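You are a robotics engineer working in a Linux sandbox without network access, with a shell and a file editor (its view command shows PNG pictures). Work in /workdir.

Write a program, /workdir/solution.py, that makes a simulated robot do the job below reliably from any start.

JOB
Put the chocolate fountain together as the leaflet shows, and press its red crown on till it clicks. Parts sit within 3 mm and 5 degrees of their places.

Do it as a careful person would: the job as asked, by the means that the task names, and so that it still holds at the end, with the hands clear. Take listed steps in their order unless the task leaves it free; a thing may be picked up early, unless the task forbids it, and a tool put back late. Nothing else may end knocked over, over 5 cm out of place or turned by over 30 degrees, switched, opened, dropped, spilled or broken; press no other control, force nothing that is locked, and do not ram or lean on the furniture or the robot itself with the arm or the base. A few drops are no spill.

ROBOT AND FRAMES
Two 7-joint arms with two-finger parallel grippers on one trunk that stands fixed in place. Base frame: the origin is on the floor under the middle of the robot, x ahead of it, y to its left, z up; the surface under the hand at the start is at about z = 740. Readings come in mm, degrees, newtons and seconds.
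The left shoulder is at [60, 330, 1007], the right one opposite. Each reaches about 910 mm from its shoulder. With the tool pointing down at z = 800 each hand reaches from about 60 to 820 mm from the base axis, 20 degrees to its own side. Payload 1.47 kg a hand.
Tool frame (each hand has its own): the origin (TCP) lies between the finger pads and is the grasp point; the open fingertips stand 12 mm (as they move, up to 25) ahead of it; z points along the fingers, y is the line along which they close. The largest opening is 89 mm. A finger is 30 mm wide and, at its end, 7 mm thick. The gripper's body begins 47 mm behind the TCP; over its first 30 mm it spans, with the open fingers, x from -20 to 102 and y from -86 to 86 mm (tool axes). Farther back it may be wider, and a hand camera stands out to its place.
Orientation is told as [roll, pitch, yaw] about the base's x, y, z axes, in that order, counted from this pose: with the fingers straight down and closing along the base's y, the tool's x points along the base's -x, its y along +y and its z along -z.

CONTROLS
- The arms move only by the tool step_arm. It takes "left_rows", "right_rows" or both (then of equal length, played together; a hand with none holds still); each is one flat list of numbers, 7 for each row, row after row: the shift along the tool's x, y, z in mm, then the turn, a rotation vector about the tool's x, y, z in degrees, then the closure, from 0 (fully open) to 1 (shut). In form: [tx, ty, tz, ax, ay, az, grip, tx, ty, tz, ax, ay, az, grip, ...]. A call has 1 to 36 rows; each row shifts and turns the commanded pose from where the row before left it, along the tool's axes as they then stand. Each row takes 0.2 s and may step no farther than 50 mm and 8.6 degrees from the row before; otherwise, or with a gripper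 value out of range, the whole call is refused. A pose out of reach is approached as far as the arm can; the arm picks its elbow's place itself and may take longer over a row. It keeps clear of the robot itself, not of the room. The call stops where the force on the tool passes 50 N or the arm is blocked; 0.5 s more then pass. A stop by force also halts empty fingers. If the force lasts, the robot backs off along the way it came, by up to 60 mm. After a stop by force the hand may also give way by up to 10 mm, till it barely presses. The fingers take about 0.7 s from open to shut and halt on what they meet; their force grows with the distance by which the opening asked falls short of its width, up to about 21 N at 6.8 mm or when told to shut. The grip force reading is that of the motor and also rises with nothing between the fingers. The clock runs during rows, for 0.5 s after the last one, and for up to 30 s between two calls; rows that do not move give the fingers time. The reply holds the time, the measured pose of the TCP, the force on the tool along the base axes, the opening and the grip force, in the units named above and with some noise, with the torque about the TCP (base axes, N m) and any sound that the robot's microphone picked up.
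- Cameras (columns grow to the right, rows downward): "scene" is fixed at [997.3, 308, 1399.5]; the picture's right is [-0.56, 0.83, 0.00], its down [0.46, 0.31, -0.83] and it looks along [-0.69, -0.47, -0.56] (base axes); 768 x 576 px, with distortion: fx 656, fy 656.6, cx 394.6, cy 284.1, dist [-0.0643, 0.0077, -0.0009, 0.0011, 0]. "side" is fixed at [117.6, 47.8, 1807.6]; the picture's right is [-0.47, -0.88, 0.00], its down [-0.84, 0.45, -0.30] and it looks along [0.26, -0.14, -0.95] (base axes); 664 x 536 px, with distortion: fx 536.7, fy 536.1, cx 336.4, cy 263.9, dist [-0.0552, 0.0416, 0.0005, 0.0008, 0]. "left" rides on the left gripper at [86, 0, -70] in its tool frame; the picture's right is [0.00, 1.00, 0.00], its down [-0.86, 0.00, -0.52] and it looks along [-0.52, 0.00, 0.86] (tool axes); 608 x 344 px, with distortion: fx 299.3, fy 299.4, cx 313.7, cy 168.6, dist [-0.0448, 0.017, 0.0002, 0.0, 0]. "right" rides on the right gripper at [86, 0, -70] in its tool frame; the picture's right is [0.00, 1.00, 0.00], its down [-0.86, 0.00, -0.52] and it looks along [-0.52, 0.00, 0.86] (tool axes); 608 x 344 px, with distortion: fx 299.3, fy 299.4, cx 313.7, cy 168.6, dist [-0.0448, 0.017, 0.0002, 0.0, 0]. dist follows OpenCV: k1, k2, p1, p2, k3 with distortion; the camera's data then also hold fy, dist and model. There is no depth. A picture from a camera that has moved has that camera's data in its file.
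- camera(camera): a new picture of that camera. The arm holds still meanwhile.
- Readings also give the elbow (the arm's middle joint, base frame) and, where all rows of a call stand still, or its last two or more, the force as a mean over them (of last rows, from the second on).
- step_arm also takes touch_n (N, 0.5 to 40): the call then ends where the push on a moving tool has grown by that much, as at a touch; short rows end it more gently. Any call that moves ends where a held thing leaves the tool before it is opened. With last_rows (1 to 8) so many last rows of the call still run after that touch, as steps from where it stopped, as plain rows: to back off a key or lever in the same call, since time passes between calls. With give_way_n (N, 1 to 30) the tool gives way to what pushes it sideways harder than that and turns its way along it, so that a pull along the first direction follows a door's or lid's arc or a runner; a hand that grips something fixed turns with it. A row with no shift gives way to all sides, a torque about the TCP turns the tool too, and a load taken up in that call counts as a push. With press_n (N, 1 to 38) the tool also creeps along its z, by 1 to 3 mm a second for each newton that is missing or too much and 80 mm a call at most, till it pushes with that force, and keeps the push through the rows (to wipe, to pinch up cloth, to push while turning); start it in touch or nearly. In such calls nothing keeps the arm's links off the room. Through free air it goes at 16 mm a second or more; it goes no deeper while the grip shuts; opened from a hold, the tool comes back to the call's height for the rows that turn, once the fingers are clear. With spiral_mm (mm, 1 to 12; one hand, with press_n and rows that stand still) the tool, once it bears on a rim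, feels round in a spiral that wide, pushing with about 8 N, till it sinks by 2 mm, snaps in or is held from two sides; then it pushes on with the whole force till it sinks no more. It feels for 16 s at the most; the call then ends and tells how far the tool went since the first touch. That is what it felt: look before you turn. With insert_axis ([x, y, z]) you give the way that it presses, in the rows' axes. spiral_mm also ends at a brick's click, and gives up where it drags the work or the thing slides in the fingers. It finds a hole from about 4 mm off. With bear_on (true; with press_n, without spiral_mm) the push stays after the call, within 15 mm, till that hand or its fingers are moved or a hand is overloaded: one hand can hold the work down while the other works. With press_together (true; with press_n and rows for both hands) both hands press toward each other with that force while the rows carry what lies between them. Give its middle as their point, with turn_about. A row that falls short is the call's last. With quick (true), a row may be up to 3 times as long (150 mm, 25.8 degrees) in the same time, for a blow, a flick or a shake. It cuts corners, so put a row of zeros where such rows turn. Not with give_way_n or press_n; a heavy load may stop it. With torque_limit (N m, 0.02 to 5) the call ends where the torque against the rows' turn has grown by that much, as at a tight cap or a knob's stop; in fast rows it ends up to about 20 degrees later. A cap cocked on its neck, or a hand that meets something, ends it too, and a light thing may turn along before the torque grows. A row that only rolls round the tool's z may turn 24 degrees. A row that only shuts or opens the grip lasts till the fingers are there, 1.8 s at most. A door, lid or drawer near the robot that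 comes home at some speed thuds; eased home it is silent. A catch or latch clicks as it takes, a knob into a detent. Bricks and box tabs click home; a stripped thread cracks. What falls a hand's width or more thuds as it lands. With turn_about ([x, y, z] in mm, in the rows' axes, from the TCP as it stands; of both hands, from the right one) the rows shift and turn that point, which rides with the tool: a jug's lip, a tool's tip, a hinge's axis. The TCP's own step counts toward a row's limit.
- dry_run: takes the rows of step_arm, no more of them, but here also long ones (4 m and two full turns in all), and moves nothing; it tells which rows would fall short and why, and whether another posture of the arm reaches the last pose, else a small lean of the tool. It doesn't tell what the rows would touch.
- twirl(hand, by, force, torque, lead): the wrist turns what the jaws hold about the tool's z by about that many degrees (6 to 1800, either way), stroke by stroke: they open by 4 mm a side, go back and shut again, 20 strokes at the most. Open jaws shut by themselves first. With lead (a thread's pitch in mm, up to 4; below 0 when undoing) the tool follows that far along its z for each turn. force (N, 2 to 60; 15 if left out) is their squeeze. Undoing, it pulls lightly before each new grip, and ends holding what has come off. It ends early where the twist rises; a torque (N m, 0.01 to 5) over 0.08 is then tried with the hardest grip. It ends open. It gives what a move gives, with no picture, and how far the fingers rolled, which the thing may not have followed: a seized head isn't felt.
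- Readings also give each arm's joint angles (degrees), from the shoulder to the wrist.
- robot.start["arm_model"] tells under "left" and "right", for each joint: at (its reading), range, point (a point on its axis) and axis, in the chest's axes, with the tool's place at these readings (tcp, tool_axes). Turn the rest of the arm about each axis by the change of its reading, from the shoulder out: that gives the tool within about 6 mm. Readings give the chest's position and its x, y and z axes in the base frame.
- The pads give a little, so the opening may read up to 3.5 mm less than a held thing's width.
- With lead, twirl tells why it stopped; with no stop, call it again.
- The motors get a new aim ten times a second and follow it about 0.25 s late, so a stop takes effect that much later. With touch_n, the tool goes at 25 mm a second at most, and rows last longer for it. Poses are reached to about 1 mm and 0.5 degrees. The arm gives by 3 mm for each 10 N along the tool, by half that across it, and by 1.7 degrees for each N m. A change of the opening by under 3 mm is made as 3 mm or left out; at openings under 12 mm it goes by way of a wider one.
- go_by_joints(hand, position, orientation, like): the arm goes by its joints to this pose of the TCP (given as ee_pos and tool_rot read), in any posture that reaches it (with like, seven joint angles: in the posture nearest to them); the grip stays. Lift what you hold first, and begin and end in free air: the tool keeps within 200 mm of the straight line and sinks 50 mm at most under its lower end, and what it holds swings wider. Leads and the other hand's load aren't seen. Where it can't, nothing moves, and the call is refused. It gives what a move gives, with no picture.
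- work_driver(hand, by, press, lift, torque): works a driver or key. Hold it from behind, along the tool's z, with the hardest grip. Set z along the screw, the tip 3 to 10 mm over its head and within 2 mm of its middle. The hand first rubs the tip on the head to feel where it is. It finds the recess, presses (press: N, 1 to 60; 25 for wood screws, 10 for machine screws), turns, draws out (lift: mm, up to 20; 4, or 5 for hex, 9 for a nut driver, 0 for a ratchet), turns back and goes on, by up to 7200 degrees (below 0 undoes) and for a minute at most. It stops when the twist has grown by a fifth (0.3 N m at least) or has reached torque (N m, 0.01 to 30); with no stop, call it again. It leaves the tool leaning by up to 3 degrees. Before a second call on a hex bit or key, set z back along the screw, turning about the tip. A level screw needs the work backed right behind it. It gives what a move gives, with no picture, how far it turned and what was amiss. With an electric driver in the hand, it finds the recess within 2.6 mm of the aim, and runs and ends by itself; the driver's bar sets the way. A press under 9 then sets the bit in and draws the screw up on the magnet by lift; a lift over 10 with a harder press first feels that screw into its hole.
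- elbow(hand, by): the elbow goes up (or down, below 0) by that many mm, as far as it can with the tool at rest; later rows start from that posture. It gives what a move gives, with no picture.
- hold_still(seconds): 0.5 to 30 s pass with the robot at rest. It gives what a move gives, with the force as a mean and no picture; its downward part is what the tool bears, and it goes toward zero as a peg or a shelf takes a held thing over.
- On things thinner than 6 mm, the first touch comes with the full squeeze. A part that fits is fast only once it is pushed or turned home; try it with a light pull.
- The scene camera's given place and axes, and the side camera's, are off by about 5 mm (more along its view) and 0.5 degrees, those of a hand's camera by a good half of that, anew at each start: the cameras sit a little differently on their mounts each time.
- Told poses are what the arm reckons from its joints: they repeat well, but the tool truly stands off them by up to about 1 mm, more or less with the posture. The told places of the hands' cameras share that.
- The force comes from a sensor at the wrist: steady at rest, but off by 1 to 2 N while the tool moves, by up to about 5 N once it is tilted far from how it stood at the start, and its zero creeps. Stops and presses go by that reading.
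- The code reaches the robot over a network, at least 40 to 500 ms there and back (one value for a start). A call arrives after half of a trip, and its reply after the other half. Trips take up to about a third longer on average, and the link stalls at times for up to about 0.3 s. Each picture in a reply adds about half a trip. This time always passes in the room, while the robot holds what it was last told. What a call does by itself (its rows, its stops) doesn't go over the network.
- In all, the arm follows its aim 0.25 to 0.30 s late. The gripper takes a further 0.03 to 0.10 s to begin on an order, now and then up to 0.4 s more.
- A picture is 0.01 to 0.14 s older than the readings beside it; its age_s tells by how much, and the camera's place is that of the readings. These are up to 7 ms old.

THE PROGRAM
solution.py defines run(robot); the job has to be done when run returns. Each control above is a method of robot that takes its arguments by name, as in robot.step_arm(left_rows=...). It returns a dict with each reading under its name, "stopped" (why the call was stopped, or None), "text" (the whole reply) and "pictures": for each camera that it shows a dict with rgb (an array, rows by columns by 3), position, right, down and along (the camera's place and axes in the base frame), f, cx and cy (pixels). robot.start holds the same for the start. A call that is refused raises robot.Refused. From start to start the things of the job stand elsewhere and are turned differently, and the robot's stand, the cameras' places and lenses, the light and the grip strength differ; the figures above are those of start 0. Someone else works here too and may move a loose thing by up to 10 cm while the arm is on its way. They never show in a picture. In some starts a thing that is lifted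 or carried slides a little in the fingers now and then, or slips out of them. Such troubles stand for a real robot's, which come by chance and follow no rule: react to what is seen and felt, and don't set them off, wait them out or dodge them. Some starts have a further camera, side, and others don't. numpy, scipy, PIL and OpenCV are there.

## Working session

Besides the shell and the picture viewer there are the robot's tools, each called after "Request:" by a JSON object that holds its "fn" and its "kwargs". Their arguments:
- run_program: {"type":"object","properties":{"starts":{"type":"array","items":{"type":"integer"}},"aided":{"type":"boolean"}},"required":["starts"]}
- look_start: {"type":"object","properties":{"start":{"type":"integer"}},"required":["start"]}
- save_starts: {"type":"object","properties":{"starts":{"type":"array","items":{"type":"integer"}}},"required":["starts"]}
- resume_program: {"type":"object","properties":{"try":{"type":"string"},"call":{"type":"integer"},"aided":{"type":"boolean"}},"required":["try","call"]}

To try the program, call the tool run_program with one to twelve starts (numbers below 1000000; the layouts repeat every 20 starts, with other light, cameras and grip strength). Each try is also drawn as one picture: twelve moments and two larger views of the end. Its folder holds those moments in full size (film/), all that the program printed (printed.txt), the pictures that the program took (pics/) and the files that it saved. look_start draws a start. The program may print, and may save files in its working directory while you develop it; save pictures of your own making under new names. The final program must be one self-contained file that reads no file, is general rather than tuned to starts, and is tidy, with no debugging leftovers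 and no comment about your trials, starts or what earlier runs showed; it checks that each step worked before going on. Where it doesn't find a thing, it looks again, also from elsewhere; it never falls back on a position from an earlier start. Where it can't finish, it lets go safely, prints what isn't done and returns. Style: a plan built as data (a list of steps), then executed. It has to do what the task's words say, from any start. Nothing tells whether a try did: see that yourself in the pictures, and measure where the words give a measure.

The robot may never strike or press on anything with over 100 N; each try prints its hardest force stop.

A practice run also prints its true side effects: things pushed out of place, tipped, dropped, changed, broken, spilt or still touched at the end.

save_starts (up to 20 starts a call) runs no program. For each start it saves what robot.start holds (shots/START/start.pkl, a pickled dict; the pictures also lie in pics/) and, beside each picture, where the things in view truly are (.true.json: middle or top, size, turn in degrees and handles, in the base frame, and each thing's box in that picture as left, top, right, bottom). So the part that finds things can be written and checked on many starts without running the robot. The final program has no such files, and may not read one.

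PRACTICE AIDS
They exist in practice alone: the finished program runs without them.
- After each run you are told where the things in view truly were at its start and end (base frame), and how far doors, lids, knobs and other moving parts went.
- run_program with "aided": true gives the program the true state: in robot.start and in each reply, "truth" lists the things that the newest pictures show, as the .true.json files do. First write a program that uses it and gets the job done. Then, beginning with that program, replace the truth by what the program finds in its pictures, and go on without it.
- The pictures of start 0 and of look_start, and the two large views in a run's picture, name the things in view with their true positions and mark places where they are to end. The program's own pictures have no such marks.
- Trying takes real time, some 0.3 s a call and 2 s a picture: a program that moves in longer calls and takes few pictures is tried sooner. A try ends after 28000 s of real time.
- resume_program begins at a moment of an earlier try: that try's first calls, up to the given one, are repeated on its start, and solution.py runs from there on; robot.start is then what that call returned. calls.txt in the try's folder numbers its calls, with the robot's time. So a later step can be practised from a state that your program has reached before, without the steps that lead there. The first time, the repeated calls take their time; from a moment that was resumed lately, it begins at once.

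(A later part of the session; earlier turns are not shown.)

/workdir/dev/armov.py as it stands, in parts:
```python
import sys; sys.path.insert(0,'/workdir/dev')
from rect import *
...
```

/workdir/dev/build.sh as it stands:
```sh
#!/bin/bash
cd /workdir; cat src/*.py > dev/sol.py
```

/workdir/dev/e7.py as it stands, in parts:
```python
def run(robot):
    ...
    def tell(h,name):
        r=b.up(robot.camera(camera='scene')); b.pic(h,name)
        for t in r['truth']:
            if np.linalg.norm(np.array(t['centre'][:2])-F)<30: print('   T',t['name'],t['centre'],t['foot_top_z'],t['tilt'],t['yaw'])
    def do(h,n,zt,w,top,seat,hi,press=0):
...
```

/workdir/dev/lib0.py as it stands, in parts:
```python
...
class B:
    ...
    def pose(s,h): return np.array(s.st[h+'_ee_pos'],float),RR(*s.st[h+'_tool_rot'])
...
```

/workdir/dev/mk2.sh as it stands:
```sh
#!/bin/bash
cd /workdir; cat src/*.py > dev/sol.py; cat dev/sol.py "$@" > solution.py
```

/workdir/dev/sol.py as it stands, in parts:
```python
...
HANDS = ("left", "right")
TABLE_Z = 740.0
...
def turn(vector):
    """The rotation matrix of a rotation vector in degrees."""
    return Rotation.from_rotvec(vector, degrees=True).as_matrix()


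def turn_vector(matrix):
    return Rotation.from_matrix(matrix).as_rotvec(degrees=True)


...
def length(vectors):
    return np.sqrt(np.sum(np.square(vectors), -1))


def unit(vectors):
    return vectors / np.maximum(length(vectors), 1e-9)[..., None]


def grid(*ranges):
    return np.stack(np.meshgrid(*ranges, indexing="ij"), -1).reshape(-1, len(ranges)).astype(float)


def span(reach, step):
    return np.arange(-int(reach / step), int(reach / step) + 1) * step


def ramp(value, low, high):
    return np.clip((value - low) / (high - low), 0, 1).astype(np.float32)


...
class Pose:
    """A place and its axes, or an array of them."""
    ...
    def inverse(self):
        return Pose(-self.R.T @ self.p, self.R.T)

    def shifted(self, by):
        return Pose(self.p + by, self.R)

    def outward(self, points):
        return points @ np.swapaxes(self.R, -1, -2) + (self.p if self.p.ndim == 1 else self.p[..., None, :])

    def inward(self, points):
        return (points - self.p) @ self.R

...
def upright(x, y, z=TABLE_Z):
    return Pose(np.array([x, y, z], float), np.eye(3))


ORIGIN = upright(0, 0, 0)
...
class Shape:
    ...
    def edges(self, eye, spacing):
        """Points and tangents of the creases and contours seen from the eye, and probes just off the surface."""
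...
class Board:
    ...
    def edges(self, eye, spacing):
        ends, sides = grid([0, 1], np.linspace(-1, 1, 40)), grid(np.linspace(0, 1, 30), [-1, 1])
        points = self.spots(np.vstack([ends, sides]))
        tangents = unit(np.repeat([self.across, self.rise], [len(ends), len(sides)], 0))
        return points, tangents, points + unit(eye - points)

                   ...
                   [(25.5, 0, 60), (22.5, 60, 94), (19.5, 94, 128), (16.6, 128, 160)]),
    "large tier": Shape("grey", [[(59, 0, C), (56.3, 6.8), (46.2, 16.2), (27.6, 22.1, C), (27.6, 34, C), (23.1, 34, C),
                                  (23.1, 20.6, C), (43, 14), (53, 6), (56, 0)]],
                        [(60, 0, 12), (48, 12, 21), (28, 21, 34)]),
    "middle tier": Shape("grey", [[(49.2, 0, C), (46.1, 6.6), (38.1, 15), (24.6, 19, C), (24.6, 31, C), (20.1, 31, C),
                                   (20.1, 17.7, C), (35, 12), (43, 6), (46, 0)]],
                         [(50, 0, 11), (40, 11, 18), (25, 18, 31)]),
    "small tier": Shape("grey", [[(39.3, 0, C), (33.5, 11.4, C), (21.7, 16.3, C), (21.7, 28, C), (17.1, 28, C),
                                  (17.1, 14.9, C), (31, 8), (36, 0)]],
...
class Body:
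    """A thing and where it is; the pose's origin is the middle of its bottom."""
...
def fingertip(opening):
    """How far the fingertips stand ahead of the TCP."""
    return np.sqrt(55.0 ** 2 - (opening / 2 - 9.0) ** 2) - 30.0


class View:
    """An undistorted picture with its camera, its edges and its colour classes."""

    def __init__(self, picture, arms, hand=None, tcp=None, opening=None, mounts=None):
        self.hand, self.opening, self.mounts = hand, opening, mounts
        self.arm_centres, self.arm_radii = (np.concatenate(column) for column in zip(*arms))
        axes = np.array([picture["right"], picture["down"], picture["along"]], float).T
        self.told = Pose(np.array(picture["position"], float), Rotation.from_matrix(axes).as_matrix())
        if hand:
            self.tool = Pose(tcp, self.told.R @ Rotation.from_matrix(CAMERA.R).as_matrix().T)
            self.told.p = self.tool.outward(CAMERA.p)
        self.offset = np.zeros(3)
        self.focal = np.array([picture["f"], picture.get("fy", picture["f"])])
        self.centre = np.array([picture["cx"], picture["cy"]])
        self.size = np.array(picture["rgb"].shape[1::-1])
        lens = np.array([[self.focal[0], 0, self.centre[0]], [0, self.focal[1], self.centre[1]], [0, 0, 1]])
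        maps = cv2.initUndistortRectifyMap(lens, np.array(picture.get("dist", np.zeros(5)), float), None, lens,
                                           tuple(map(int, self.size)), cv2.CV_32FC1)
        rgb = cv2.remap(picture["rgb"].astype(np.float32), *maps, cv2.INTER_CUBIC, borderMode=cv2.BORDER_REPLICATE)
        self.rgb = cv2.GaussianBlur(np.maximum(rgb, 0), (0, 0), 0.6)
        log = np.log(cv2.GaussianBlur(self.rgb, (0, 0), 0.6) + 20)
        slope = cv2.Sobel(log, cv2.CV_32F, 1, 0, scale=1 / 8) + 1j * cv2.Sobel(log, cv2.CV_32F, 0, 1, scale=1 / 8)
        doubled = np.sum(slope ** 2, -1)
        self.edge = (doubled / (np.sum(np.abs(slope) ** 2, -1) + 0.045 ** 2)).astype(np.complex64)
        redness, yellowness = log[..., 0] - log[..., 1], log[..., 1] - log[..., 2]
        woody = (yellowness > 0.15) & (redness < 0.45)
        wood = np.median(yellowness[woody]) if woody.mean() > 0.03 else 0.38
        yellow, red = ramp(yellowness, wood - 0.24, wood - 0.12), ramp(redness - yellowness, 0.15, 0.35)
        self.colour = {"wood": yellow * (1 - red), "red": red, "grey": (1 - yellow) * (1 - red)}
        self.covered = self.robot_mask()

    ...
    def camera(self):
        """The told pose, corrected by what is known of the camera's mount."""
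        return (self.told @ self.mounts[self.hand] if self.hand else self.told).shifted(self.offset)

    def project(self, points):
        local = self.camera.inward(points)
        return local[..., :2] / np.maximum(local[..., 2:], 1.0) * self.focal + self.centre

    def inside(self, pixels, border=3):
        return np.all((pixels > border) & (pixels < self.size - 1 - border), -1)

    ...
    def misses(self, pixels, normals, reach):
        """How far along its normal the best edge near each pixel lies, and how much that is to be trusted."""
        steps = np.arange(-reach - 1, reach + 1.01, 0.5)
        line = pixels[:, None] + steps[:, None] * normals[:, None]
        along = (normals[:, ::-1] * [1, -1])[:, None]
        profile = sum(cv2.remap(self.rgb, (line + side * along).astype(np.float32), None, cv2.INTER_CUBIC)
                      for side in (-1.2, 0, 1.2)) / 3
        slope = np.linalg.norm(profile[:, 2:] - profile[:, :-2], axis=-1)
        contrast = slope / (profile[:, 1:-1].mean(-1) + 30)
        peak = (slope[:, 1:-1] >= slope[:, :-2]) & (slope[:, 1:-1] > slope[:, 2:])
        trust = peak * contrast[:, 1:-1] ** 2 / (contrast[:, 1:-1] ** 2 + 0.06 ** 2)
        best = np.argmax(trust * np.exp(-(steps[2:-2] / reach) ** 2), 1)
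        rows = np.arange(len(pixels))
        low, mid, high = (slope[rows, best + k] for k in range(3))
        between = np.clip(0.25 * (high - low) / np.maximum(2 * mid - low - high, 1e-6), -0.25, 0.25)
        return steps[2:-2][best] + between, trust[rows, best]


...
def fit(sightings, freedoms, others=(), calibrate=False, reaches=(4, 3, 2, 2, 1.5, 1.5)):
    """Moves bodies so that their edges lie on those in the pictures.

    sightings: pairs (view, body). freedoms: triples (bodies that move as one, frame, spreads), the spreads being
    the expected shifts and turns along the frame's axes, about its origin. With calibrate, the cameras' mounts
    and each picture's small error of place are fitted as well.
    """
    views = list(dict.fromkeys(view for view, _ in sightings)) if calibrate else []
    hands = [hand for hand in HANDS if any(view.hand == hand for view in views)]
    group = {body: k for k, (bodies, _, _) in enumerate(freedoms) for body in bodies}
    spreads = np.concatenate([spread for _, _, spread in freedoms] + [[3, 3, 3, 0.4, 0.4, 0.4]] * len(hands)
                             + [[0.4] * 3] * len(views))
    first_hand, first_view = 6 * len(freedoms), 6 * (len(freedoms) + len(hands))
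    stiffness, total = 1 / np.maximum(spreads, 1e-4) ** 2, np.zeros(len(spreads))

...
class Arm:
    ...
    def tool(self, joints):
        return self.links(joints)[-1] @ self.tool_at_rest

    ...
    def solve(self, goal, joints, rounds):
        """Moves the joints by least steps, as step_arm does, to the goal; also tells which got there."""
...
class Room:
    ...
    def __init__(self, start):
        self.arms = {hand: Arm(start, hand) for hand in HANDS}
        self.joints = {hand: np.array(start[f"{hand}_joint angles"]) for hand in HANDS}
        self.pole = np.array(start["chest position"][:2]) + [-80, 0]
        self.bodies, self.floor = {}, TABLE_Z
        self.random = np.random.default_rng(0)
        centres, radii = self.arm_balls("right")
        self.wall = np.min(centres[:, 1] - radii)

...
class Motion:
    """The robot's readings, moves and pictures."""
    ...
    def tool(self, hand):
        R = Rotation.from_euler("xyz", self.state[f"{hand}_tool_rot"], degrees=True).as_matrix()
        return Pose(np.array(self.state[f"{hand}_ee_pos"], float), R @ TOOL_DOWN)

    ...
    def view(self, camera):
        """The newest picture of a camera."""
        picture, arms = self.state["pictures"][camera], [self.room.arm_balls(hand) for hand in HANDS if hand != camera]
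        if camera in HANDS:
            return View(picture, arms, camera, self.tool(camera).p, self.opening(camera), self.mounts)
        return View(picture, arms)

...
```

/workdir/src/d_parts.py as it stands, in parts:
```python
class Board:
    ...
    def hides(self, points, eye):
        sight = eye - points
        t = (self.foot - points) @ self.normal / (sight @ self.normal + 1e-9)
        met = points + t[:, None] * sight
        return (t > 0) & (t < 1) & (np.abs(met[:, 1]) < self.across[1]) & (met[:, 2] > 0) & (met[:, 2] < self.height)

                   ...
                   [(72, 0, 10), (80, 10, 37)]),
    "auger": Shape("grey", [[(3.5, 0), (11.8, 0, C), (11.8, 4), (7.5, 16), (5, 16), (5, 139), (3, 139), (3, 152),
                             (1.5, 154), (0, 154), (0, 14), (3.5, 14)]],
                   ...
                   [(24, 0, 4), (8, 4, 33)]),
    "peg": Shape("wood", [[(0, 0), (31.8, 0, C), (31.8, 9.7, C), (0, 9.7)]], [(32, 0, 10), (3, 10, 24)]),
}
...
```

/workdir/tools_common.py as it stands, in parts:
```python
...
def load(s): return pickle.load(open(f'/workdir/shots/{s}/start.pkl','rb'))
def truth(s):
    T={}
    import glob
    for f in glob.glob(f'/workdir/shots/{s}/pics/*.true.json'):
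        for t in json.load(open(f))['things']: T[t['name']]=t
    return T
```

Request:
{"fn": "run_program", "kwargs": {"starts": [20,26,28,31,32,37], "aided": true}}

```text
start 20: the program ran to its end; ended at 36 s after 25 calls; force stops 0; side effects: none; picture: runs/011_start20/film.png
truly, at the start (base frame, mm): fountain base middle [365.0, -89.0, 789.0], turned -93.0 degrees; fountain basin middle [281.0, 154.0, 758.0], turned 74.0 degrees; fountain auger middle [594.0, 72.0, 827.0], turned -89.0 degrees; fountain tower middle [518.0, -38.0, 820.0], turned 116.0 degrees; large fountain tier middle [315.0, -249.0, 757.0], turned -88.0 degrees; middle fountain tier middle [256.0, -432.0, 755.0], turned 87.0 degrees; small fountain tier middle [492.0, -500.0, 754.0], turned -2.0 degrees; auger guide middle [454.0, -288.0, 756.0], turned -21.0 degrees; fountain crown middle [374.0, -384.0, 755.0], turned -86.0 degrees; fountain leaflet middle [701.0, -231.0, 873.0], turned -83.0 degrees; drying peg middle [594.0, 72.0, 752.0], turned -89.0 degrees
truly, at the end (base frame, mm): fountain base middle [365.0, -89.0, 789.0], turned -93.0 degrees; fountain basin middle [281.0, 154.0, 758.0], turned 74.0 degrees; fountain auger middle [594.0, 72.0, 827.0], turned -89.0 degrees; fountain tower middle [518.0, -38.0, 820.0], turned 116.0 degrees; large fountain tier middle [315.0, -249.0, 757.0], turned -88.0 degrees; middle fountain tier middle [256.0, -432.0, 755.0], turned 87.0 degrees; small fountain tier middle [492.0, -500.0, 754.0], turned -2.0 degrees; auger guide middle [454.0, -288.0, 756.0], turned -21.0 degrees; fountain crown middle [374.0, -384.0, 755.0], turned -86.0 degrees; drying peg middle [594.0, 72.0, 752.0], turned -89.0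 degrees; fountain leaflet middle [701.0, -231.0, 873.0], turned -83.0 degrees
wall -602.0 107.87139511108398

start 26: the program ran to its end; ended at 37 s after 26 calls; force stops 0; side effects: none; picture: runs/011_start26/film.png
truly, at the start (base frame, mm): fountain base middle [386.0, -51.0, 789.0], turned 87.0 degrees; fountain basin middle [372.0, 148.0, 758.0], turned 82.0 degrees; fountain auger middle [577.0, 163.0, 827.0], turned -117.0 degrees; fountain tower middle [482.0, -249.0, 820.0], turned -60.0 degrees; large fountain tier middle [327.0, -221.0, 757.0], turned -92.0 degrees; middle fountain tier middle [347.0, -460.0, 755.0], turned -14.0 degrees; small fountain tier middle [589.0, 17.0, 754.0], turned 19.0 degrees; auger guide middle [549.0, -365.0, 756.0], turned -13.0 degrees; fountain crown middle [308.0, -348.0, 755.0], turned -111.0 degrees; fountain leaflet middle [774.0, -263.0, 873.0], turned -95.0 degrees; drying peg middle [577.0, 163.0, 752.0], turned -117.0 degrees
truly, at the end (base frame, mm): fountain base middle [386.0, -51.0, 789.0], turned 87.0 degrees; fountain basin middle [372.0, 148.0, 758.0], turned 82.0 degrees; fountain auger middle [577.0, 163.0, 827.0], turned -117.0 degrees; fountain tower middle [482.0, -249.0, 820.0], turned -60.0 degrees; large fountain tier middle [327.0, -221.0, 757.0], turned -92.0 degrees; middle fountain tier middle [347.0, -460.0, 755.0], turned -14.0 degrees; small fountain tier middle [589.0, 17.0, 754.0], turned 19.0 degrees; auger guide middle [549.0, -365.0, 756.0], turned -13.0 degrees; fountain crown middle [308.0, -348.0, 755.0], turned -111.0 degrees; drying peg middle [577.0, 163.0, 752.0], turned -117.0 degrees; fountain leaflet middle [774.0, -263.0, 873.0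], turned -95.0 degrees
wall -578.0 34.47847751551308

start 28: the program ran to its end; ended at 36 s after 23 calls; force stops 0; side effects: none; picture: runs/011_start28/film.png
truly, at the start (base frame, mm): fountain base middle [628.0, 3.0, 789.0], turned -89.0 degrees; fountain basin middle [516.0, 228.0, 758.0], turned -111.0 degrees; fountain auger middle [706.0, 231.0, 827.0], turned -86.0 degrees; fountain tower middle [766.0, 145.0, 820.0], turned 143.0 degrees; large fountain tier middle [561.0, -266.0, 757.0], turned 171.0 degrees; middle fountain tier middle [497.0, -426.0, 755.0], turned -138.0 degrees; small fountain tier middle [709.0, -135.0, 754.0], turned -180.0 degrees; auger guide middle [685.0, -320.0, 756.0], turned 143.0 degrees; fountain crown middle [595.0, -137.0, 755.0], turned -178.0 degrees
truly, at the end (base frame, mm): fountain base middle [628.0, 3.0, 789.0], turned -89.0 degrees; fountain basin middle [516.0, 228.0, 758.0], turned -111.0 degrees; fountain auger middle [706.0, 231.0, 827.0], turned -86.0 degrees; fountain tower middle [766.0, 145.0, 820.0], turned 143.0 degrees; large fountain tier middle [561.0, -266.0, 757.0], turned 171.0 degrees; middle fountain tier middle [497.0, -426.0, 755.0], turned -138.0 degrees; small fountain tier middle [709.0, -135.0, 754.0], turned -180.0 degrees; auger guide middle [685.0, -320.0, 756.0], turned 143.0 degrees; fountain crown middle [595.0, -137.0, 755.0], turned -178.0 degrees; drying peg middle [706.0, 231.0, 752.0], turned -86.0 degrees; fountain leaflet middle [888.0, -199.0, 873.0], turned -94.0 degrees
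wall -494.0 94.80012845993042

start 31: the program ran to its end; ended at 39 s after 26 calls; force stops 0; side effects: none; picture: runs/011_start31/film.png
truly, at the start (base frame, mm): fountain base middle [578.0, -12.0, 789.0], turned 175.0 degrees; fountain basin middle [461.0, 250.0, 758.0], turned -138.0 degrees; fountain auger middle [697.0, 250.0, 827.0], turned -69.0 degrees; fountain tower middle [431.0, 13.0, 820.0], turned 96.0 degrees; large fountain tier middle [455.0, -175.0, 757.0], turned -90.0 degrees; middle fountain tier middle [469.0, -312.0, 755.0], turned 92.0 degrees; small fountain tier middle [616.0, -159.0, 754.0], turned -77.0 degrees; auger guide middle [622.0, -280.0, 756.0], turned -156.0 degrees; fountain crown middle [492.0, -421.0, 755.0], turned -1.0 degrees; drying peg middle [697.0, 250.0, 752.0], turned -69.0 degrees
truly, at the end (base frame, mm): fountain base middle [578.0, -12.0, 789.0], turned 175.0 degrees; fountain basin middle [461.0, 250.0, 758.0], turned -138.0 degrees; fountain auger middle [697.0, 250.0, 827.0], turned -69.0 degrees; fountain tower middle [431.0, 13.0, 820.0], turned 96.0 degrees; large fountain tier middle [455.0, -175.0, 757.0], turned -90.0 degrees; middle fountain tier middle [469.0, -312.0, 755.0], turned 92.0 degrees; small fountain tier middle [616.0, -159.0, 754.0], turned -77.0 degrees; auger guide middle [622.0, -280.0, 756.0], turned -156.0 degrees; fountain crown middle [492.0, -421.0, 755.0], turned -1.0 degrees; drying peg middle [697.0, 250.0, 752.0], turned -69.0 degrees; fountain leaflet middle [850.0, -174.0, 873.0], turned -100.0 degrees
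wall -498.0 89.78678131103516

start 32: the program ran to its end; ended at 35 s after 23 calls; force stops 0; side effects: none; picture: runs/011_start32/film.png
truly, at the start (base frame, mm): fountain base middle [450.0, 32.0, 789.0], turned -86.0 degrees; fountain basin middle [380.0, 282.0, 758.0], turned -97.0 degrees; fountain auger middle [531.0, 255.0, 827.0], turned -96.0 degrees; fountain tower middle [600.0, 103.0, 820.0], turned 65.0 degrees; large fountain tier middle [454.0, -241.0, 757.0], turned -95.0 degrees; middle fountain tier middle [339.0, -409.0, 755.0], turned 60.0 degrees; small fountain tier middle [300.0, 18.0, 754.0], turned 70.0 degrees; auger guide middle [595.0, -381.0, 756.0], turned -171.0 degrees; fountain crown middle [576.0, -172.0, 755.0], turned -89.0 degrees; drying peg middle [531.0, 255.0, 752.0], turned -96.0 degrees
truly, at the end (base frame, mm): fountain base middle [450.0, 32.0, 789.0], turned -86.0 degrees; fountain basin middle [380.0, 282.0, 758.0], turned -97.0 degrees; fountain auger middle [531.0, 255.0, 827.0], turned -96.0 degrees; fountain tower middle [600.0, 103.0, 820.0], turned 65.0 degrees; large fountain tier middle [454.0, -241.0, 757.0], turned -95.0 degrees; middle fountain tier middle [339.0, -409.0, 755.0], turned 60.0 degrees; small fountain tier middle [300.0, 18.0, 754.0], turned 70.0 degrees; auger guide middle [595.0, -381.0, 756.0], turned -171.0 degrees; fountain crown middle [576.0, -172.0, 755.0], turned -89.0 degrees; drying peg middle [531.0, 255.0, 752.0], turned -96.0 degrees; fountain leaflet middle [800.0, -132.0, 873.0], turned -90.0 degrees
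wall -504.0 98.13334608078003

start 37: the program ran to its end; ended at 33 s after 23 calls; force stops 0; side effects: none; picture: runs/011_start37/film.png
truly, at the start (base frame, mm): fountain base middle [332.0, 22.0, 789.0], turned 91.0 degrees; fountain basin middle [294.0, 229.0, 758.0], turned -97.0 degrees; fountain auger middle [481.0, 134.0, 827.0], turned -110.0 degrees; fountain tower middle [583.0, 96.0, 820.0], turned 150.0 degrees; large fountain tier middle [537.0, -56.0, 757.0], turned 58.0 degrees; middle fountain tier middle [313.0, -403.0, 755.0], turned -19.0 degrees; small fountain tier middle [474.0, -449.0, 754.0], turned -27.0 degrees; auger guide middle [541.0, -323.0, 756.0], turned 129.0 degrees; fountain crown middle [398.0, -193.0, 755.0], turned 156.0 degrees; drying peg middle [481.0, 134.0, 752.0], turned -110.0 degrees; fountain leaflet middle [749.0, -213.0, 873.0], turned -90.0 degrees
truly, at the end (base frame, mm): fountain base middle [332.0, 22.0, 789.0], turned 91.0 degrees; fountain basin middle [294.0, 229.0, 758.0], turned -97.0 degrees; fountain auger middle [481.0, 134.0, 827.0], turned -110.0 degrees; fountain tower middle [583.0, 96.0, 820.0], turned 150.0 degrees; large fountain tier middle [537.0, -56.0, 757.0], turned 58.0 degrees; middle fountain tier middle [313.0, -403.0, 755.0], turned -19.0 degrees; small fountain tier middle [474.0, -449.0, 754.0], turned -27.0 degrees; auger guide middle [541.0, -323.0, 756.0], turned 129.0 degrees; fountain crown middle [398.0, -193.0, 755.0], turned 156.0 degrees; drying peg middle [481.0, 134.0, 752.0], turned -110.0 degrees; fountain leaflet middle [749.0, -213.0, 873.0], turned -90.0 degrees
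wall -550.0 59.03288459777832
```

```bash
cd /workdir; cat > dev/vis.py <<'E'
import sys; sys.path.insert(0,'/workdir/dev'); sys.path.insert(0,'/workdir')
from sol import *
import sol, pickle, json, glob, time
np.set_printoptions(precision=2,suppress=True,linewidth=170)
NAMES={'fountain base':'base','fountain basin':'basin','fountain auger':'auger','fountain tower':'tower','large fountain tier':'large tier','middle fountain tier':'middle tier','small fountain tier':'small tier','auger guide':'guide','fountain crown':'crown','drying peg':'peg'}
LEAF={3:(832,-175,-80),8:(888,-199,-94),11:(850,-174,-100)}
def L(f): return pickle.load(open(f+'.pkl','rb'))
def truebodies(T):
    B={NAMES[n]:Body(NAMES[n],Pose(np.array([*t['centre'][:2],t['foot_top_z'][0]],float),turn([0,0,t['yaw']]))) for n,t in T.items() if n in NAMES}
    if 'fountain leaflet' in T: t=T['fountain leaflet']; B['leaflet']=Body('leaflet',Pose(np.array([*t['centre'][:2],740.]),turn([0,0,t['yaw']+90])))
    return B
def layout(s):
    from tools_common import truth
    B=truebodies(truth(s%20))
    if s%20 in LEAF: x,y,a=LEAF[s%20]; B['leaflet']=Body('leaflet',Pose(np.array([x,y,740.]),turn([0,0,a+90])))
    if 'peg' not in B: B['peg']=Body('peg',upright(*B['auger'].pose.p[:2]))
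    return B
class Fake:
    class Refused(Exception): pass
    def __init__(s,start): s.start=start
def replay(start,log):
    m=Motion(Fake(start)); V=[]
    for c,st in log:
        m.state=st; m.room.joints={h:np.array(st[h+'_joint angles']) for h in HANDS}; V.append(m.view(c)); V[-1].name=c
    return m,V
def surveyed(f):
    log,_=pickle.load(open(f,'rb')); return replay(log[0][1],log)
def overlay(v,bodies,others=(),sc=3,box=None,size=None,gamma=0.7):
    pts=[v.project(v.edges(b,[*bodies,*others],4)[0]) for b in bodies]
    al=np.vstack(pts) if pts else np.zeros((0,2)); al=al[v.inside(al)]
    if box is None:
        if len(al)==0: al=np.array([[0,0],v.size])
        c=(al.min(0)+al.max(0))/2; h=(al.max(0)-al.min(0)).max()/2+8; box=(c[0]-h,c[1]-h,c[0]+h,c[1]+h)
    if size: sc=size/(box[2]-box[0])
    M=np.array([[sc,0,-box[0]*sc],[0,sc,-box[1]*sc]])
    im=cv2.warpAffine((255*(np.clip(v.rgb,0,255)/255)**gamma).astype(np.uint8)[:,:,::-1],M,(int(round((box[2]-box[0])*sc)),int(round((box[3]-box[1])*sc))),flags=cv2.INTER_CUBIC)
    im=np.ascontiguousarray(im)
    for k,p in enumerate(pts):
        for u in p[v.inside(p)]: cv2.circle(im,tuple(int(x*8) for x in (u-box[:2])*sc),8 if sc>1.5 else 4,[(0,255,0),(255,255,0),(255,0,255),(0,255,255)][k%4],-1,cv2.LINE_AA,3)
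    return im
def full(v,bodies,others=(),w=608): return cv2.resize(overlay(v,bodies,others,box=(0,0,*v.size),size=w),(w,w*344//608))
def sheet(ims,out,cols=4):
    ims=list(ims)
    while len(ims)%cols: ims.append(ims[0]*0)
    cv2.imwrite(out,np.vstack([np.hstack(ims[i:i+cols]) for i in range(0,len(ims),cols)]))
E
cd dev; python3 - <<'E'
from vis import *
m,V=surveyed('/workdir/runs/011_start31/survey.pkl'); B=layout(31)
print([v.name for v in V])
ims=[full(v,list(B.values()),w=520) for v in V[-6:]]
ims+=[cv2.resize((np.dstack([v.colour['grey'],v.colour['wood']*.6,v.colour['red']])*255).astype(np.uint8),ims[0].shape[1::-1]) for v in V[-3:]]
sheet(ims,'/tmp/a.png',3)
E
```

```text
['scene', 'right', 'left', 'side', 'left', 'left', 'left', 'right', 'right', 'right']
```

View /tmp/a.png

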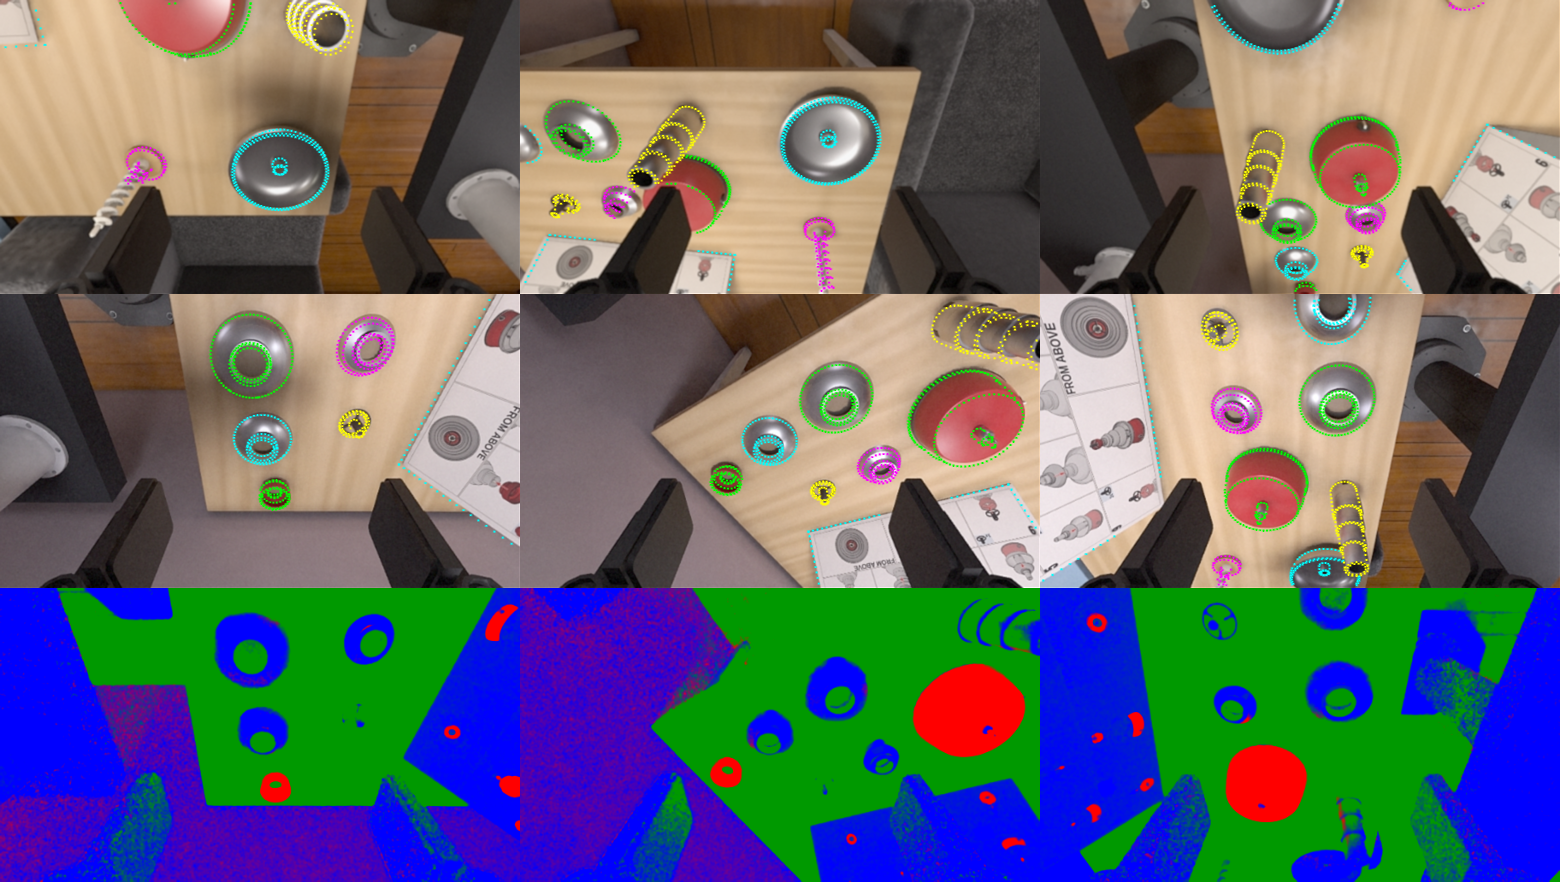

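```bash
cd /workdir; cat > src/e_vision.py <<'E'
# ------------------------------------------------------------------------------------------------------ vision

FULL_OPENING = 89.0
PAD_HALF_WIDTH = 15.0
CAMERA = Pose(np.array([86.2, 0.0, -69.2]),
              Rotation.from_matrix([[0, -0.8559, -0.5172], [1, 0, 0], [0, -0.5172, 0.8559]]).as_matrix())


def fingertip(opening):
    """How far the fingertips stand ahead of the TCP."""
    return np.sqrt(55.0 ** 2 - (opening / 2 - 9.0) ** 2) - 30.0


def finger_boxes(opening):
    return [np.array([[-17, side * (opening / 2 - 0.7), -45], [17, side * (opening / 2 + 15), fingertip(opening) + 1.5]])
            for side in (-1, 1)]


class View:
    """An undistorted picture with its camera, its edges and its colour classes.

    arms: the balls of the arms that may be in the way. mounts: the corrections of the hand cameras' told poses.
    """

    def __init__(self, picture, arms, hand=None, tcp=None, opening=None, mounts=None):
        self.hand, self.opening, self.mounts, self.offset = hand, opening, mounts, np.zeros(3)
        axes = np.array([picture["right"], picture["down"], picture["along"]], float).T
        self.told = Pose(np.array(picture["position"], float), Rotation.from_matrix(axes).as_matrix())
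        if hand:
            self.tool = Pose(tcp, self.told.R @ CAMERA.R.T)
            self.told = self.tool @ CAMERA
        self.focal = np.array([picture["f"], picture.get("fy", picture["f"])], np.float32)
        self.centre = np.array([picture["cx"], picture["cy"]], np.float32)
        self.size = np.array(picture["rgb"].shape[1::-1], np.float32)
        lens = np.array([[self.focal[0], 0, self.centre[0]], [0, self.focal[1], self.centre[1]], [0, 0, 1]])
        maps = cv2.initUndistortRectifyMap(lens, np.array(picture.get("dist", np.zeros(5)), float), None, lens,
                                           picture["rgb"].shape[1::-1], cv2.CV_32FC1)
        rgb = cv2.remap(picture["rgb"].astype(np.float32), *maps, cv2.INTER_CUBIC, borderMode=cv2.BORDER_REPLICATE)
        self.rgb = cv2.GaussianBlur(np.maximum(rgb, 0), (0, 0), 0.6)
        log = np.log(cv2.GaussianBlur(self.rgb, (0, 0), 0.6) + 20)
        slope = cv2.Sobel(log, cv2.CV_32F, 1, 0, scale=1 / 8) + 1j * cv2.Sobel(log, cv2.CV_32F, 0, 1, scale=1 / 8)
        self.edge = (np.sum(slope ** 2, -1) / (np.sum(np.abs(slope) ** 2, -1) + 0.045 ** 2)).astype(np.complex64)
        self.colour = self.colour_classes(log)
        self.covered = self.robot_depths(*map(np.concatenate, zip(*arms)))

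    @staticmethod
    def colour_classes(log):
        redness, yellowness, light = log[..., 0] - log[..., 1], log[..., 1] - log[..., 2], log[..., 1]
        woody = (yellowness > 0.15) & (redness < 0.45) & (light > np.percentile(light, 95) - 0.7)
        tint, shine = (np.median(yellowness[woody]), np.median(light[woody])) if woody.mean() > 0.03 else (0.38, 5.0)
        yellow, red = ramp(yellowness, tint - 0.24, tint - 0.12), ramp(redness - yellowness, 0.15, 0.35)
        dark = ramp(light, shine - 0.3, shine - 0.8)
        return {"wood": yellow * (1 - red), "red": red, "grey": np.maximum(1 - yellow, dark) * (1 - red),
                "any": 1 - red}

    def robot_depths(self, centres, radii):
        """For each pixel, the depth beyond which the robot hides everything."""
        depths = np.full(self.edge.shape, 1e5, np.float32)
        local = self.camera.inward(centres)
        for k in np.argsort(-local[:, 2]):
            if local[k, 2] > radii[k] and length(local[k, :2]) < 3 * local[k, 2]:
                size = self.focal[0] * radii[k] / local[k, 2]
                cv2.circle(depths, self.project(centres[k]).astype(int).tolist(), int(size), local[k, 2], -1)
        for box in finger_boxes(self.opening) if self.hand else []:
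            corners = self.project(self.tool.outward(grid(*box.T))).astype(np.int32)
            cv2.fillConvexPoly(depths, cv2.convexHull(corners), 135)
        return depths

    @property
    def camera(self):
        """The told pose, corrected by what is known of the camera's mount."""
        return (self.told @ self.mounts[self.hand] if self.hand else self.told).shifted(self.offset)

    def project(self, points):
        return self.pixels(self.camera.inward(points))

    def pixels(self, local):
        return local[..., :2] / np.maximum(local[..., 2:], 1.0) * self.focal + self.centre

    def inside(self, pixels, border=3):
        return np.all((pixels > border) & (pixels < self.size - 1 - border), -1)

    def sample(self, layer, points, shifts=np.zeros((1, 3))):
        """A layer's values at the shifted points, and which of these are in sight."""
        camera = self.camera
        local = camera.inward(points).astype(np.float32) + (shifts @ camera.R).astype(np.float32)[:, None]
        pixels = self.pixels(local)
        spots = np.clip(pixels + 0.5, 0, self.size - 1).astype(np.int32)
        index = spots[..., 1] * layer.shape[1] + spots[..., 0]
        return layer.take(index), self.inside(pixels) & (local[..., 2] < self.covered.take(index))

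    def unhidden(self, points, bodies):
        """Which points lie neither behind the bodies nor, close up, behind the fingers."""
        eye, hidden = self.camera.p, np.zeros(len(points), bool)
        sight = unit(points - eye)
        for body in bodies:
            near = length(np.cross(sight, body.middle - eye)) < body.shape.reach
            if near.any():
                hidden[near] |= body.shape.hides(body.pose.inward(points[near]), body.pose.inward(eye))
        near = self.camera.inward(points)[:, 2] < 140
        for box in finger_boxes(self.opening) if self.hand and near.any() else []:
            start = self.tool.inward(points[near])
            ends = (box[:, None] - start) / (self.tool.inward(eye) - start + 1e-9)
            hidden[near] |= np.maximum(ends.min(0).max(1), 0) < np.minimum(ends.max(0).min(1), 1)
        return ~hidden

    def edges(self, body, others, pixels_apart):
        """The body's unhidden edge points, their unit normals in the picture, and how many it shows when clear."""
        eye = body.pose.inward(self.camera.p)
        spacing = pixels_apart * length(self.camera.p - body.middle) / self.focal[0]
        points, tangents, probes = body.shape.edges(eye, spacing)
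        seen = ~body.shape.hides(probes, eye)
        count = seen.sum()
        seen &= self.unhidden(body.pose.outward(probes), [other for other in others if other is not body])
        points, tangents = body.pose.outward(points[seen]), tangents[seen] @ body.pose.R.T
        along = unit(self.project(points + 0.1 * tangents) - self.project(points))
        return points, along[:, ::-1] * [1, -1], count

    def match(self, bodies, others=(), shifts=np.zeros((1, 3)), pixels_apart=6):
        """For each shift of the bodies: how well they match the picture, and which share of them it shows."""
        tally, others = np.zeros((5, len(shifts))), {*bodies, *others}
        for body in bodies:
            points, normals, count = self.edges(body, others, pixels_apart)
            edge, seen = self.sample(self.edge, points, shifts)
            support = (edge * ((normals[:, 0] - 1j * normals[:, 1]) ** 2).astype(np.complex64)).real
            skin = body.pose.outward(body.shape.skin(body.pose.inward(self.camera.p)))
            colour, painted = self.sample(self.colour[body.shape.colour], skin[self.unhidden(skin, others)], shifts)
            tally[:4] += [np.sum(support * seen, 1), seen.sum(1), np.sum(colour * painted, 1), painted.sum(1)]
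            tally[4] += count
        support, seen, colour, painted, count = tally
        return support / (seen + 10) * (0.3 + 0.7 * np.minimum(1.4 * colour / (painted + 1), 1)), seen / (count + 1)

    def misses(self, pixels, normals, reach):
        """How far along its normal the best edge near each pixel lies, and how much that is to be trusted."""
        steps = np.arange(-reach - 1, reach + 1.01, 0.5)
        line = pixels[:, None] + steps[:, None] * normals[:, None]
        along = (normals[:, ::-1] * [1, -1])[:, None]
        profile = sum(cv2.remap(self.rgb, (line + side * along).astype(np.float32), None, cv2.INTER_CUBIC)
                      for side in (-1.2, 0, 1.2)) / 3
        slope = length(profile[:, 2:] - profile[:, :-2])
        contrast = slope / (profile[:, 1:-1].mean(-1) + 30)
        peak = (slope[:, 1:-1] >= slope[:, :-2]) & (slope[:, 1:-1] > slope[:, 2:])
        trust = peak * contrast[:, 1:-1] ** 2 / (contrast[:, 1:-1] ** 2 + 0.06 ** 2)
        best = np.argmax(trust * np.exp(-(steps[2:-2] / reach) ** 2), 1)
        rows = np.arange(len(pixels))
        low, mid, high = (slope[rows, best + k] for k in range(3))
        between = np.clip(0.25 * (high - low) / np.maximum(2 * mid - low - high, 1e-6), -0.25, 0.25)
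        return steps[2:-2][best] + between, trust[rows, best]


def seek(views, bodies, others, reach, step, slack=0.0):
    """The best level shift of the bodies within reach (x, y), and its score; the views may disagree by slack."""
    xs, ys = span(reach[0], step), span(reach[1], step)
    shifts, tile = grid(xs, ys, [0]).reshape(len(xs), len(ys), 3), int(110 / step)
    total, weight = np.zeros((2, len(xs), len(ys)))
    for view in views:
        score, share = np.zeros((2, len(xs), len(ys)))
        for i, j in grid(range(0, len(xs), tile), range(0, len(ys), tile)).astype(int):
            part = np.s_[i:i + tile, j:j + tile]
            centre, flat = shifts[part].mean((0, 1)), shifts[part].reshape(-1, 3)
            if view.inside(view.project(bodies[0].middle + flat[::7]), -60).any():
                moved = [Body(body.name, body.pose.shifted(centre)) for body in bodies]
                matches = view.match(moved, others, flat - centre)
                score[part], share[part] = (layer.reshape(shifts[part].shape[:2]) for layer in matches)
        total += ndimage.maximum_filter(score, 1 + 2 * int(slack / step)) * share
        weight += share
    score = total / (weight + 0.25)
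    for other in others:
        if isinstance(other.shape, Shape) and other.pose.p[2] < TABLE_Z + 30:
            apart = length((bodies[0].middle + shifts - other.middle)[..., :2])
            score[apart < 0.8 * max(other.shape.radius, bodies[0].shape.radius)] = 0
    score = 0.9 * score + 0.1 * ndimage.uniform_filter(score, 1 + 2 * int(slack / step))
    return shifts.reshape(-1, 3)[score.argmax()], score.max()


def fit(sightings, freedoms, others=(), calibrate=False, reaches=(4, 3, 2, 2, 1.5, 1.5)):
    """Moves bodies so that their edges lie on those in the pictures.

    sightings: pairs (view, body). freedoms: triples (bodies that move as one, frame, spreads), the spreads being
    the expected shifts and turns along the frame's axes, about its origin. With calibrate, the cameras' mounts
    and each picture's small error of place are fitted as well.
    """
    views = list(dict.fromkeys(view for view, _ in sightings)) if calibrate else []
    hands = [hand for hand in HANDS if any(view.hand == hand for view in views)]
    group = {body: k for k, (bodies, _, _) in enumerate(freedoms) for body in bodies}
    spreads = np.concatenate([spread for _, _, spread in freedoms] + [[3, 3, 3, 0.4, 0.4, 0.4]] * len(hands)
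                             + [[0.4] * 3] * len(views))
    first_hand, first_view = 6 * len(freedoms), 6 * (len(freedoms) + len(hands))
    stiffness, total = 1 / np.maximum(spreads, 1e-4) ** 2, np.zeros(len(spreads))

    def leverage(points, pull, frame):
        return np.hstack([pull @ frame.R, np.radians(np.cross(points - frame.p, pull) @ frame.R)])

    for reach in reaches:
        normal, wanted = np.diag(stiffness), -stiffness * total
        for view, body in sightings:
            points, normals, _ = view.edges(body, {*group, *others}, 4)
            pixels = view.project(points)
            seen = view.inside(pixels, reach + 3) & view.sample(view.edge, points)[1][0]
            if seen.sum() < 8:
                continue
            points, normals, pixels = points[seen], normals[seen], pixels[seen]
            miss, trust = view.misses(pixels, normals, reach)
            weight = trust / (1 + (miss / (0.35 * reach)) ** 2)
            weight *= min(1.0, 80 / (weight.sum() + 1e-9)) / 0.4 ** 2
            pull = np.stack([np.sum((view.project(points + 0.1 * axis) - pixels) * normals, 1) / 0.1
                             for axis in np.eye(3)], 1)
            rows = np.zeros((len(points), len(spreads)))
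            k = group[body]
            rows[:, 6 * k:6 * k + 6] = leverage(points, pull, freedoms[k][1])
            if calibrate:
                h, v = first_hand + 6 * hands.index(view.hand), first_view + 3 * views.index(view)
                rows[:, h:h + 6], rows[:, v:v + 3] = -leverage(points, pull, view.camera), -pull
            normal += rows.T @ (rows * weight[:, None])
            wanted += rows.T @ (miss * weight)
        change = np.linalg.solve(normal, wanted)
        total += change
        for k, (bodies, frame, _) in enumerate(freedoms):
            motion = frame @ Pose(change[6 * k:6 * k + 3], turn(change[6 * k + 3:6 * k + 6])) @ frame.inverse()
            for body in bodies:
                body.pose = motion @ body.pose
        for k, hand in enumerate(hands):
            step = change[first_hand + 6 * k:first_hand + 6 * k + 6]
            views[0].mounts[hand] = views[0].mounts[hand] @ Pose(step[:3], turn(step[3:]))
        for k, view in enumerate(views):
            view.offset = view.offset + change[first_view + 3 * k:first_view + 3 * k + 3]
E
sed -i 's/"auger": Shape("grey"/"auger": Shape("any"/; s/"peg": Shape("wood"/"peg": Shape("any"/' src/d_parts.py
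bash dev/build.sh; cat > dev/t_seek.py <<'E'
from vis import *
for f in sys.argv[1:]:
    s=int(f.split('start')[1].split('/')[0]); m,V=surveyed(f); V=V[-6:]; T=layout(s); out=[]; t0=time.time()
    found=[T['leaflet']] if 'leaflet' in T else []
    for n in ['base','basin','large tier','tower','middle tier','small tier','crown','peg','guide']:
        b=Body(n,upright(560,-100)); sh,sc=seek(V,[b],found,(330,470),4,8); b.pose=b.pose.shifted(sh)
        sh2,sc2=seek(V,[Body(n,upright(560,-100))],found+[Body(n,T[n].pose)],(330,470),4,8) if 1 else (0,0)
        found.append(b); out.append(f"{n[:6]} {length(b.pose.p-T[n].pose.p):.0f} {sc:.2f}/{sc2:.2f}")
    print(s,' | '.join(out),round(time.time()-t0),flush=True)
E
cd dev; export OMP_NUM_THREADS=1; (python3 t_seek.py ../runs/010_start27/survey.pkl ../runs/011_start2{0,8}/survey.pkl > /tmp/r1.txt 2>&1 &) ; python3 t_seek.py ../runs/011_start3{1,2,7}/survey.pkl; sleep 8; cat /tmp/r1.txt
```

```text
31 base 2 0.68/0.12 | basin 2 0.61/0.19 | large  3 0.67/0.25 | tower 4 0.46/0.21 | middle 5 0.59/0.23 | small  4 0.56/0.26 | crown 5 0.59/0.30 | peg 3 0.44/0.26 | guide 1 0.53/0.24 42
32 base 2 0.68/0.11 | basin 3 0.59/0.26 | large  4 0.62/0.24 | tower 0 0.31/0.17 | middle 3 0.52/0.25 | small  2 0.61/0.32 | crown 0 0.63/0.25 | peg 3 0.44/0.36 | guide 4 0.46/0.32 40
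37 base 2 0.63/0.12 | basin 2 0.55/0.28 | large  1 0.62/0.27 | tower 1 0.29/0.21 | middle 1 0.53/0.21 | small  4 0.53/0.16 | crown 4 0.63/0.21 | peg 2 0.33/0.25 | guide 1 0.53/0.21 41
27 base 0 0.66/0.12 | basin 3 0.68/0.31 | large  1 0.65/0.23 | tower 1 0.28/0.15 | middle 7 0.50/0.22 | small  3 0.54/0.26 | crown 5 0.61/0.28 | peg 3 0.36/0.29 | guide 4 0.47/0.28 40
20 base 1 0.67/0.13 | basin 2 0.59/0.23 | large  6 0.63/0.28 | tower 2 0.31/0.22 | middle 0 0.50/0.20 | small  4 0.49/0.24 | crown 3 0.63/0.23 | peg 4 0.38/0.28 | guide 1 0.48/0.24 38
28 base 1 0.66/0.13 | basin 0 0.63/0.24 | large  2 0.61/0.22 | tower 4 0.20/0.18 | middle 6 0.48/0.19 | small  1 0.53/0.21 | crown 4 0.59/0.24 | peg 4 0.44/0.24 | guide 4 0.43/0.23 43
```

```bash
cd /workdir/dev; cat >> vis.py <<'E'
def newmounts(): return dict.fromkeys(HANDS,ORIGIN)
def oldview(f,m):
    p=L(f[:-4]); st=p['st']; h=min(HANDS,key=lambda h:abs(np.linalg.norm(p['position']-st[h+'_ee_pos'])-111))
    v=View(p,[(np.array([[0,0,-5000.]]),np.array([1.]))],h,np.array(st[h+'_ee_pos']),st[h+'_gripper_width'],m); v.name=f; return v
E
cat > t2.py <<'E'
from vis import *
ims=[];ims2=[]
for f in ['../runs/011_start31/survey.pkl','../runs/011_start28/survey.pkl','../runs/011_start37/survey.pkl']:
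    s=int(f.split('start')[1].split('/')[0]); m,V=surveyed(f); V=V[-6:]; T=layout(s); T0=layout(s)
    sg=[(v,b) for v in V for b in T.values() if b.name not in('auger','leaflet') and v.match([b],T.values())[1][0]>0.3]
    t0=time.time(); fit(sg,[([b],Pose(b.pose.p,np.eye(3)),[20,20,0,0,0,0]) for b in T.values()],calibrate=True,reaches=(9,7,5,4,3,2,2,1.5))
    print(s,len(sg),time.time()-t0,[(m.mounts[h].p,turn_vector(m.mounts[h].R)) for h in HANDS]); print({n[:6]:(b.pose.p-T0[n].pose.p)[:2].round(1).tolist() for n,b in T.items()})
    T['auger'].pose.p[:2]=T['peg'].pose.p[:2]
    for n,out in(('tower',ims),('auger',ims2)):
        c=sorted(V,key=lambda v:-v.match([T[n]],T.values())[1][0])[:2]
        for v in c: out.append(overlay(v,[T[n]]+([T['peg']] if n=='auger' else []),T.values(),size=300)); print(n,v.match([T[n]],T.values()))
    for v in c[:1]:
        print([round(v.match([Body('auger',Pose(T['auger'].pose.p,turn([0,0,a])@T['auger'].pose.R))],[T['peg']])[0][0],2) for a in range(0,360,30)])
sheet(ims+ims2,'/tmp/a.png',6)
E
python3 t2.py
```

```text
31 38 1.1445741653442383 [(array([-1.07,  1.77,  3.38]), array([-0.02,  0.3 , -0.01])), (array([-1.12,  3.52,  5.09]), array([0.04, 0.06, 0.2 ]))]
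{'base': [-1.3, -0.7], 'basin': [0.2, -3.7], 'auger': [0.0, 0.0], 'tower': [-0.2, -0.3], 'large ': [-0.1, 0.8], 'middle': [-0.1, 2.5], 'small ': [-1.2, 0.1], 'guide': [-1.1, 1.1], 'crown': [-0.2, 2.6], 'leafle': [0.0, 0.0], 'peg': [-1.2, -4.1]}
tower (array([0.48]), array([0.99]))
tower (array([0.46]), array([0.99]))
auger (array([0.43]), array([0.72]))
auger (array([0.25]), array([0.55]))
[np.float64(0.43), np.float64(0.38), np.float64(0.24), np.float64(0.13), np.float64(0.11), np.float64(0.13), np.float64(0.15), np.float64(0.16), np.float64(0.17), np.float64(0.12), np.float64(0.18), np.float64(0.35)]
28 35 0.6543734073638916 [(array([-1.37, -2.39,  7.11]), array([-0.17, -0.31, -0.05])), (array([-1.01,  2.85, -1.69]), array([-0.13, -0.1 , -0.04]))]
{'base': [-0.6, 0.4], 'basin': [-0.9, -1.0], 'auger': [0.0, 0.0], 'tower': [-1.2, -0.6], 'large ': [-0.5, 1.4], 'middle': [0.4, 3.0], 'small ': [-1.2, 0.9], 'guide': [-1.3, 2.2], 'crown': [-0.9, 1.0], 'peg': [-0.2, -1.0], 'leafle': [0.0, 0.0]}
tower (array([0.27]), array([0.79]))
tower (array([0.2]), array([0.56]))
auger (array([0.37]), array([0.88]))
auger (array([0.38]), array([0.67]))
[np.float64(0.37), np.float64(0.34), np.float64(0.2), np.float64(0.08), np.float64(0.12), np.float64(0.15), np.float64(0.17), np.float64(0.17), np.float64(0.19), np.float64(0.14), np.float64(0.19), np.float64(0.35)]
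37 39 1.424226999282837 [(array([-1.79,  2.53,  8.78]), array([-0.08,  0.11, -0.31])), (array([ 2.45, -3.25, -1.34]), array([-0.12,  0.35,  0.01]))]
{'base': [0.7, -0.6], 'basin': [1.8, -1.1], 'auger': [0.0, 0.0], 'tower': [-0.4, -0.7], 'large ': [-0.1, 0.5], 'middle': [2.0, 1.3], 'small ': [0.6, 1.9], 'guide': [0.2, 1.2], 'crown': [0.3, 0.7], 'peg': [-0.4, -0.5], 'leafle': [0.0, 0.0]}
tower (array([0.49]), array([0.99]))
tower (array([0.5]), array([0.99]))
auger (array([0.18]), array([0.94]))
auger (array([0.3]), array([0.93]))
[np.float64(0.18), np.float64(0.18), np.float64(0.13), np.float64(0.07), np.float64(0.06), np.float64(0.11), np.float64(0.12), np.float64(0.14), np.float64(0.21), np.float64(0.25), np.float64(0.25), np.float64(0.2)]
```

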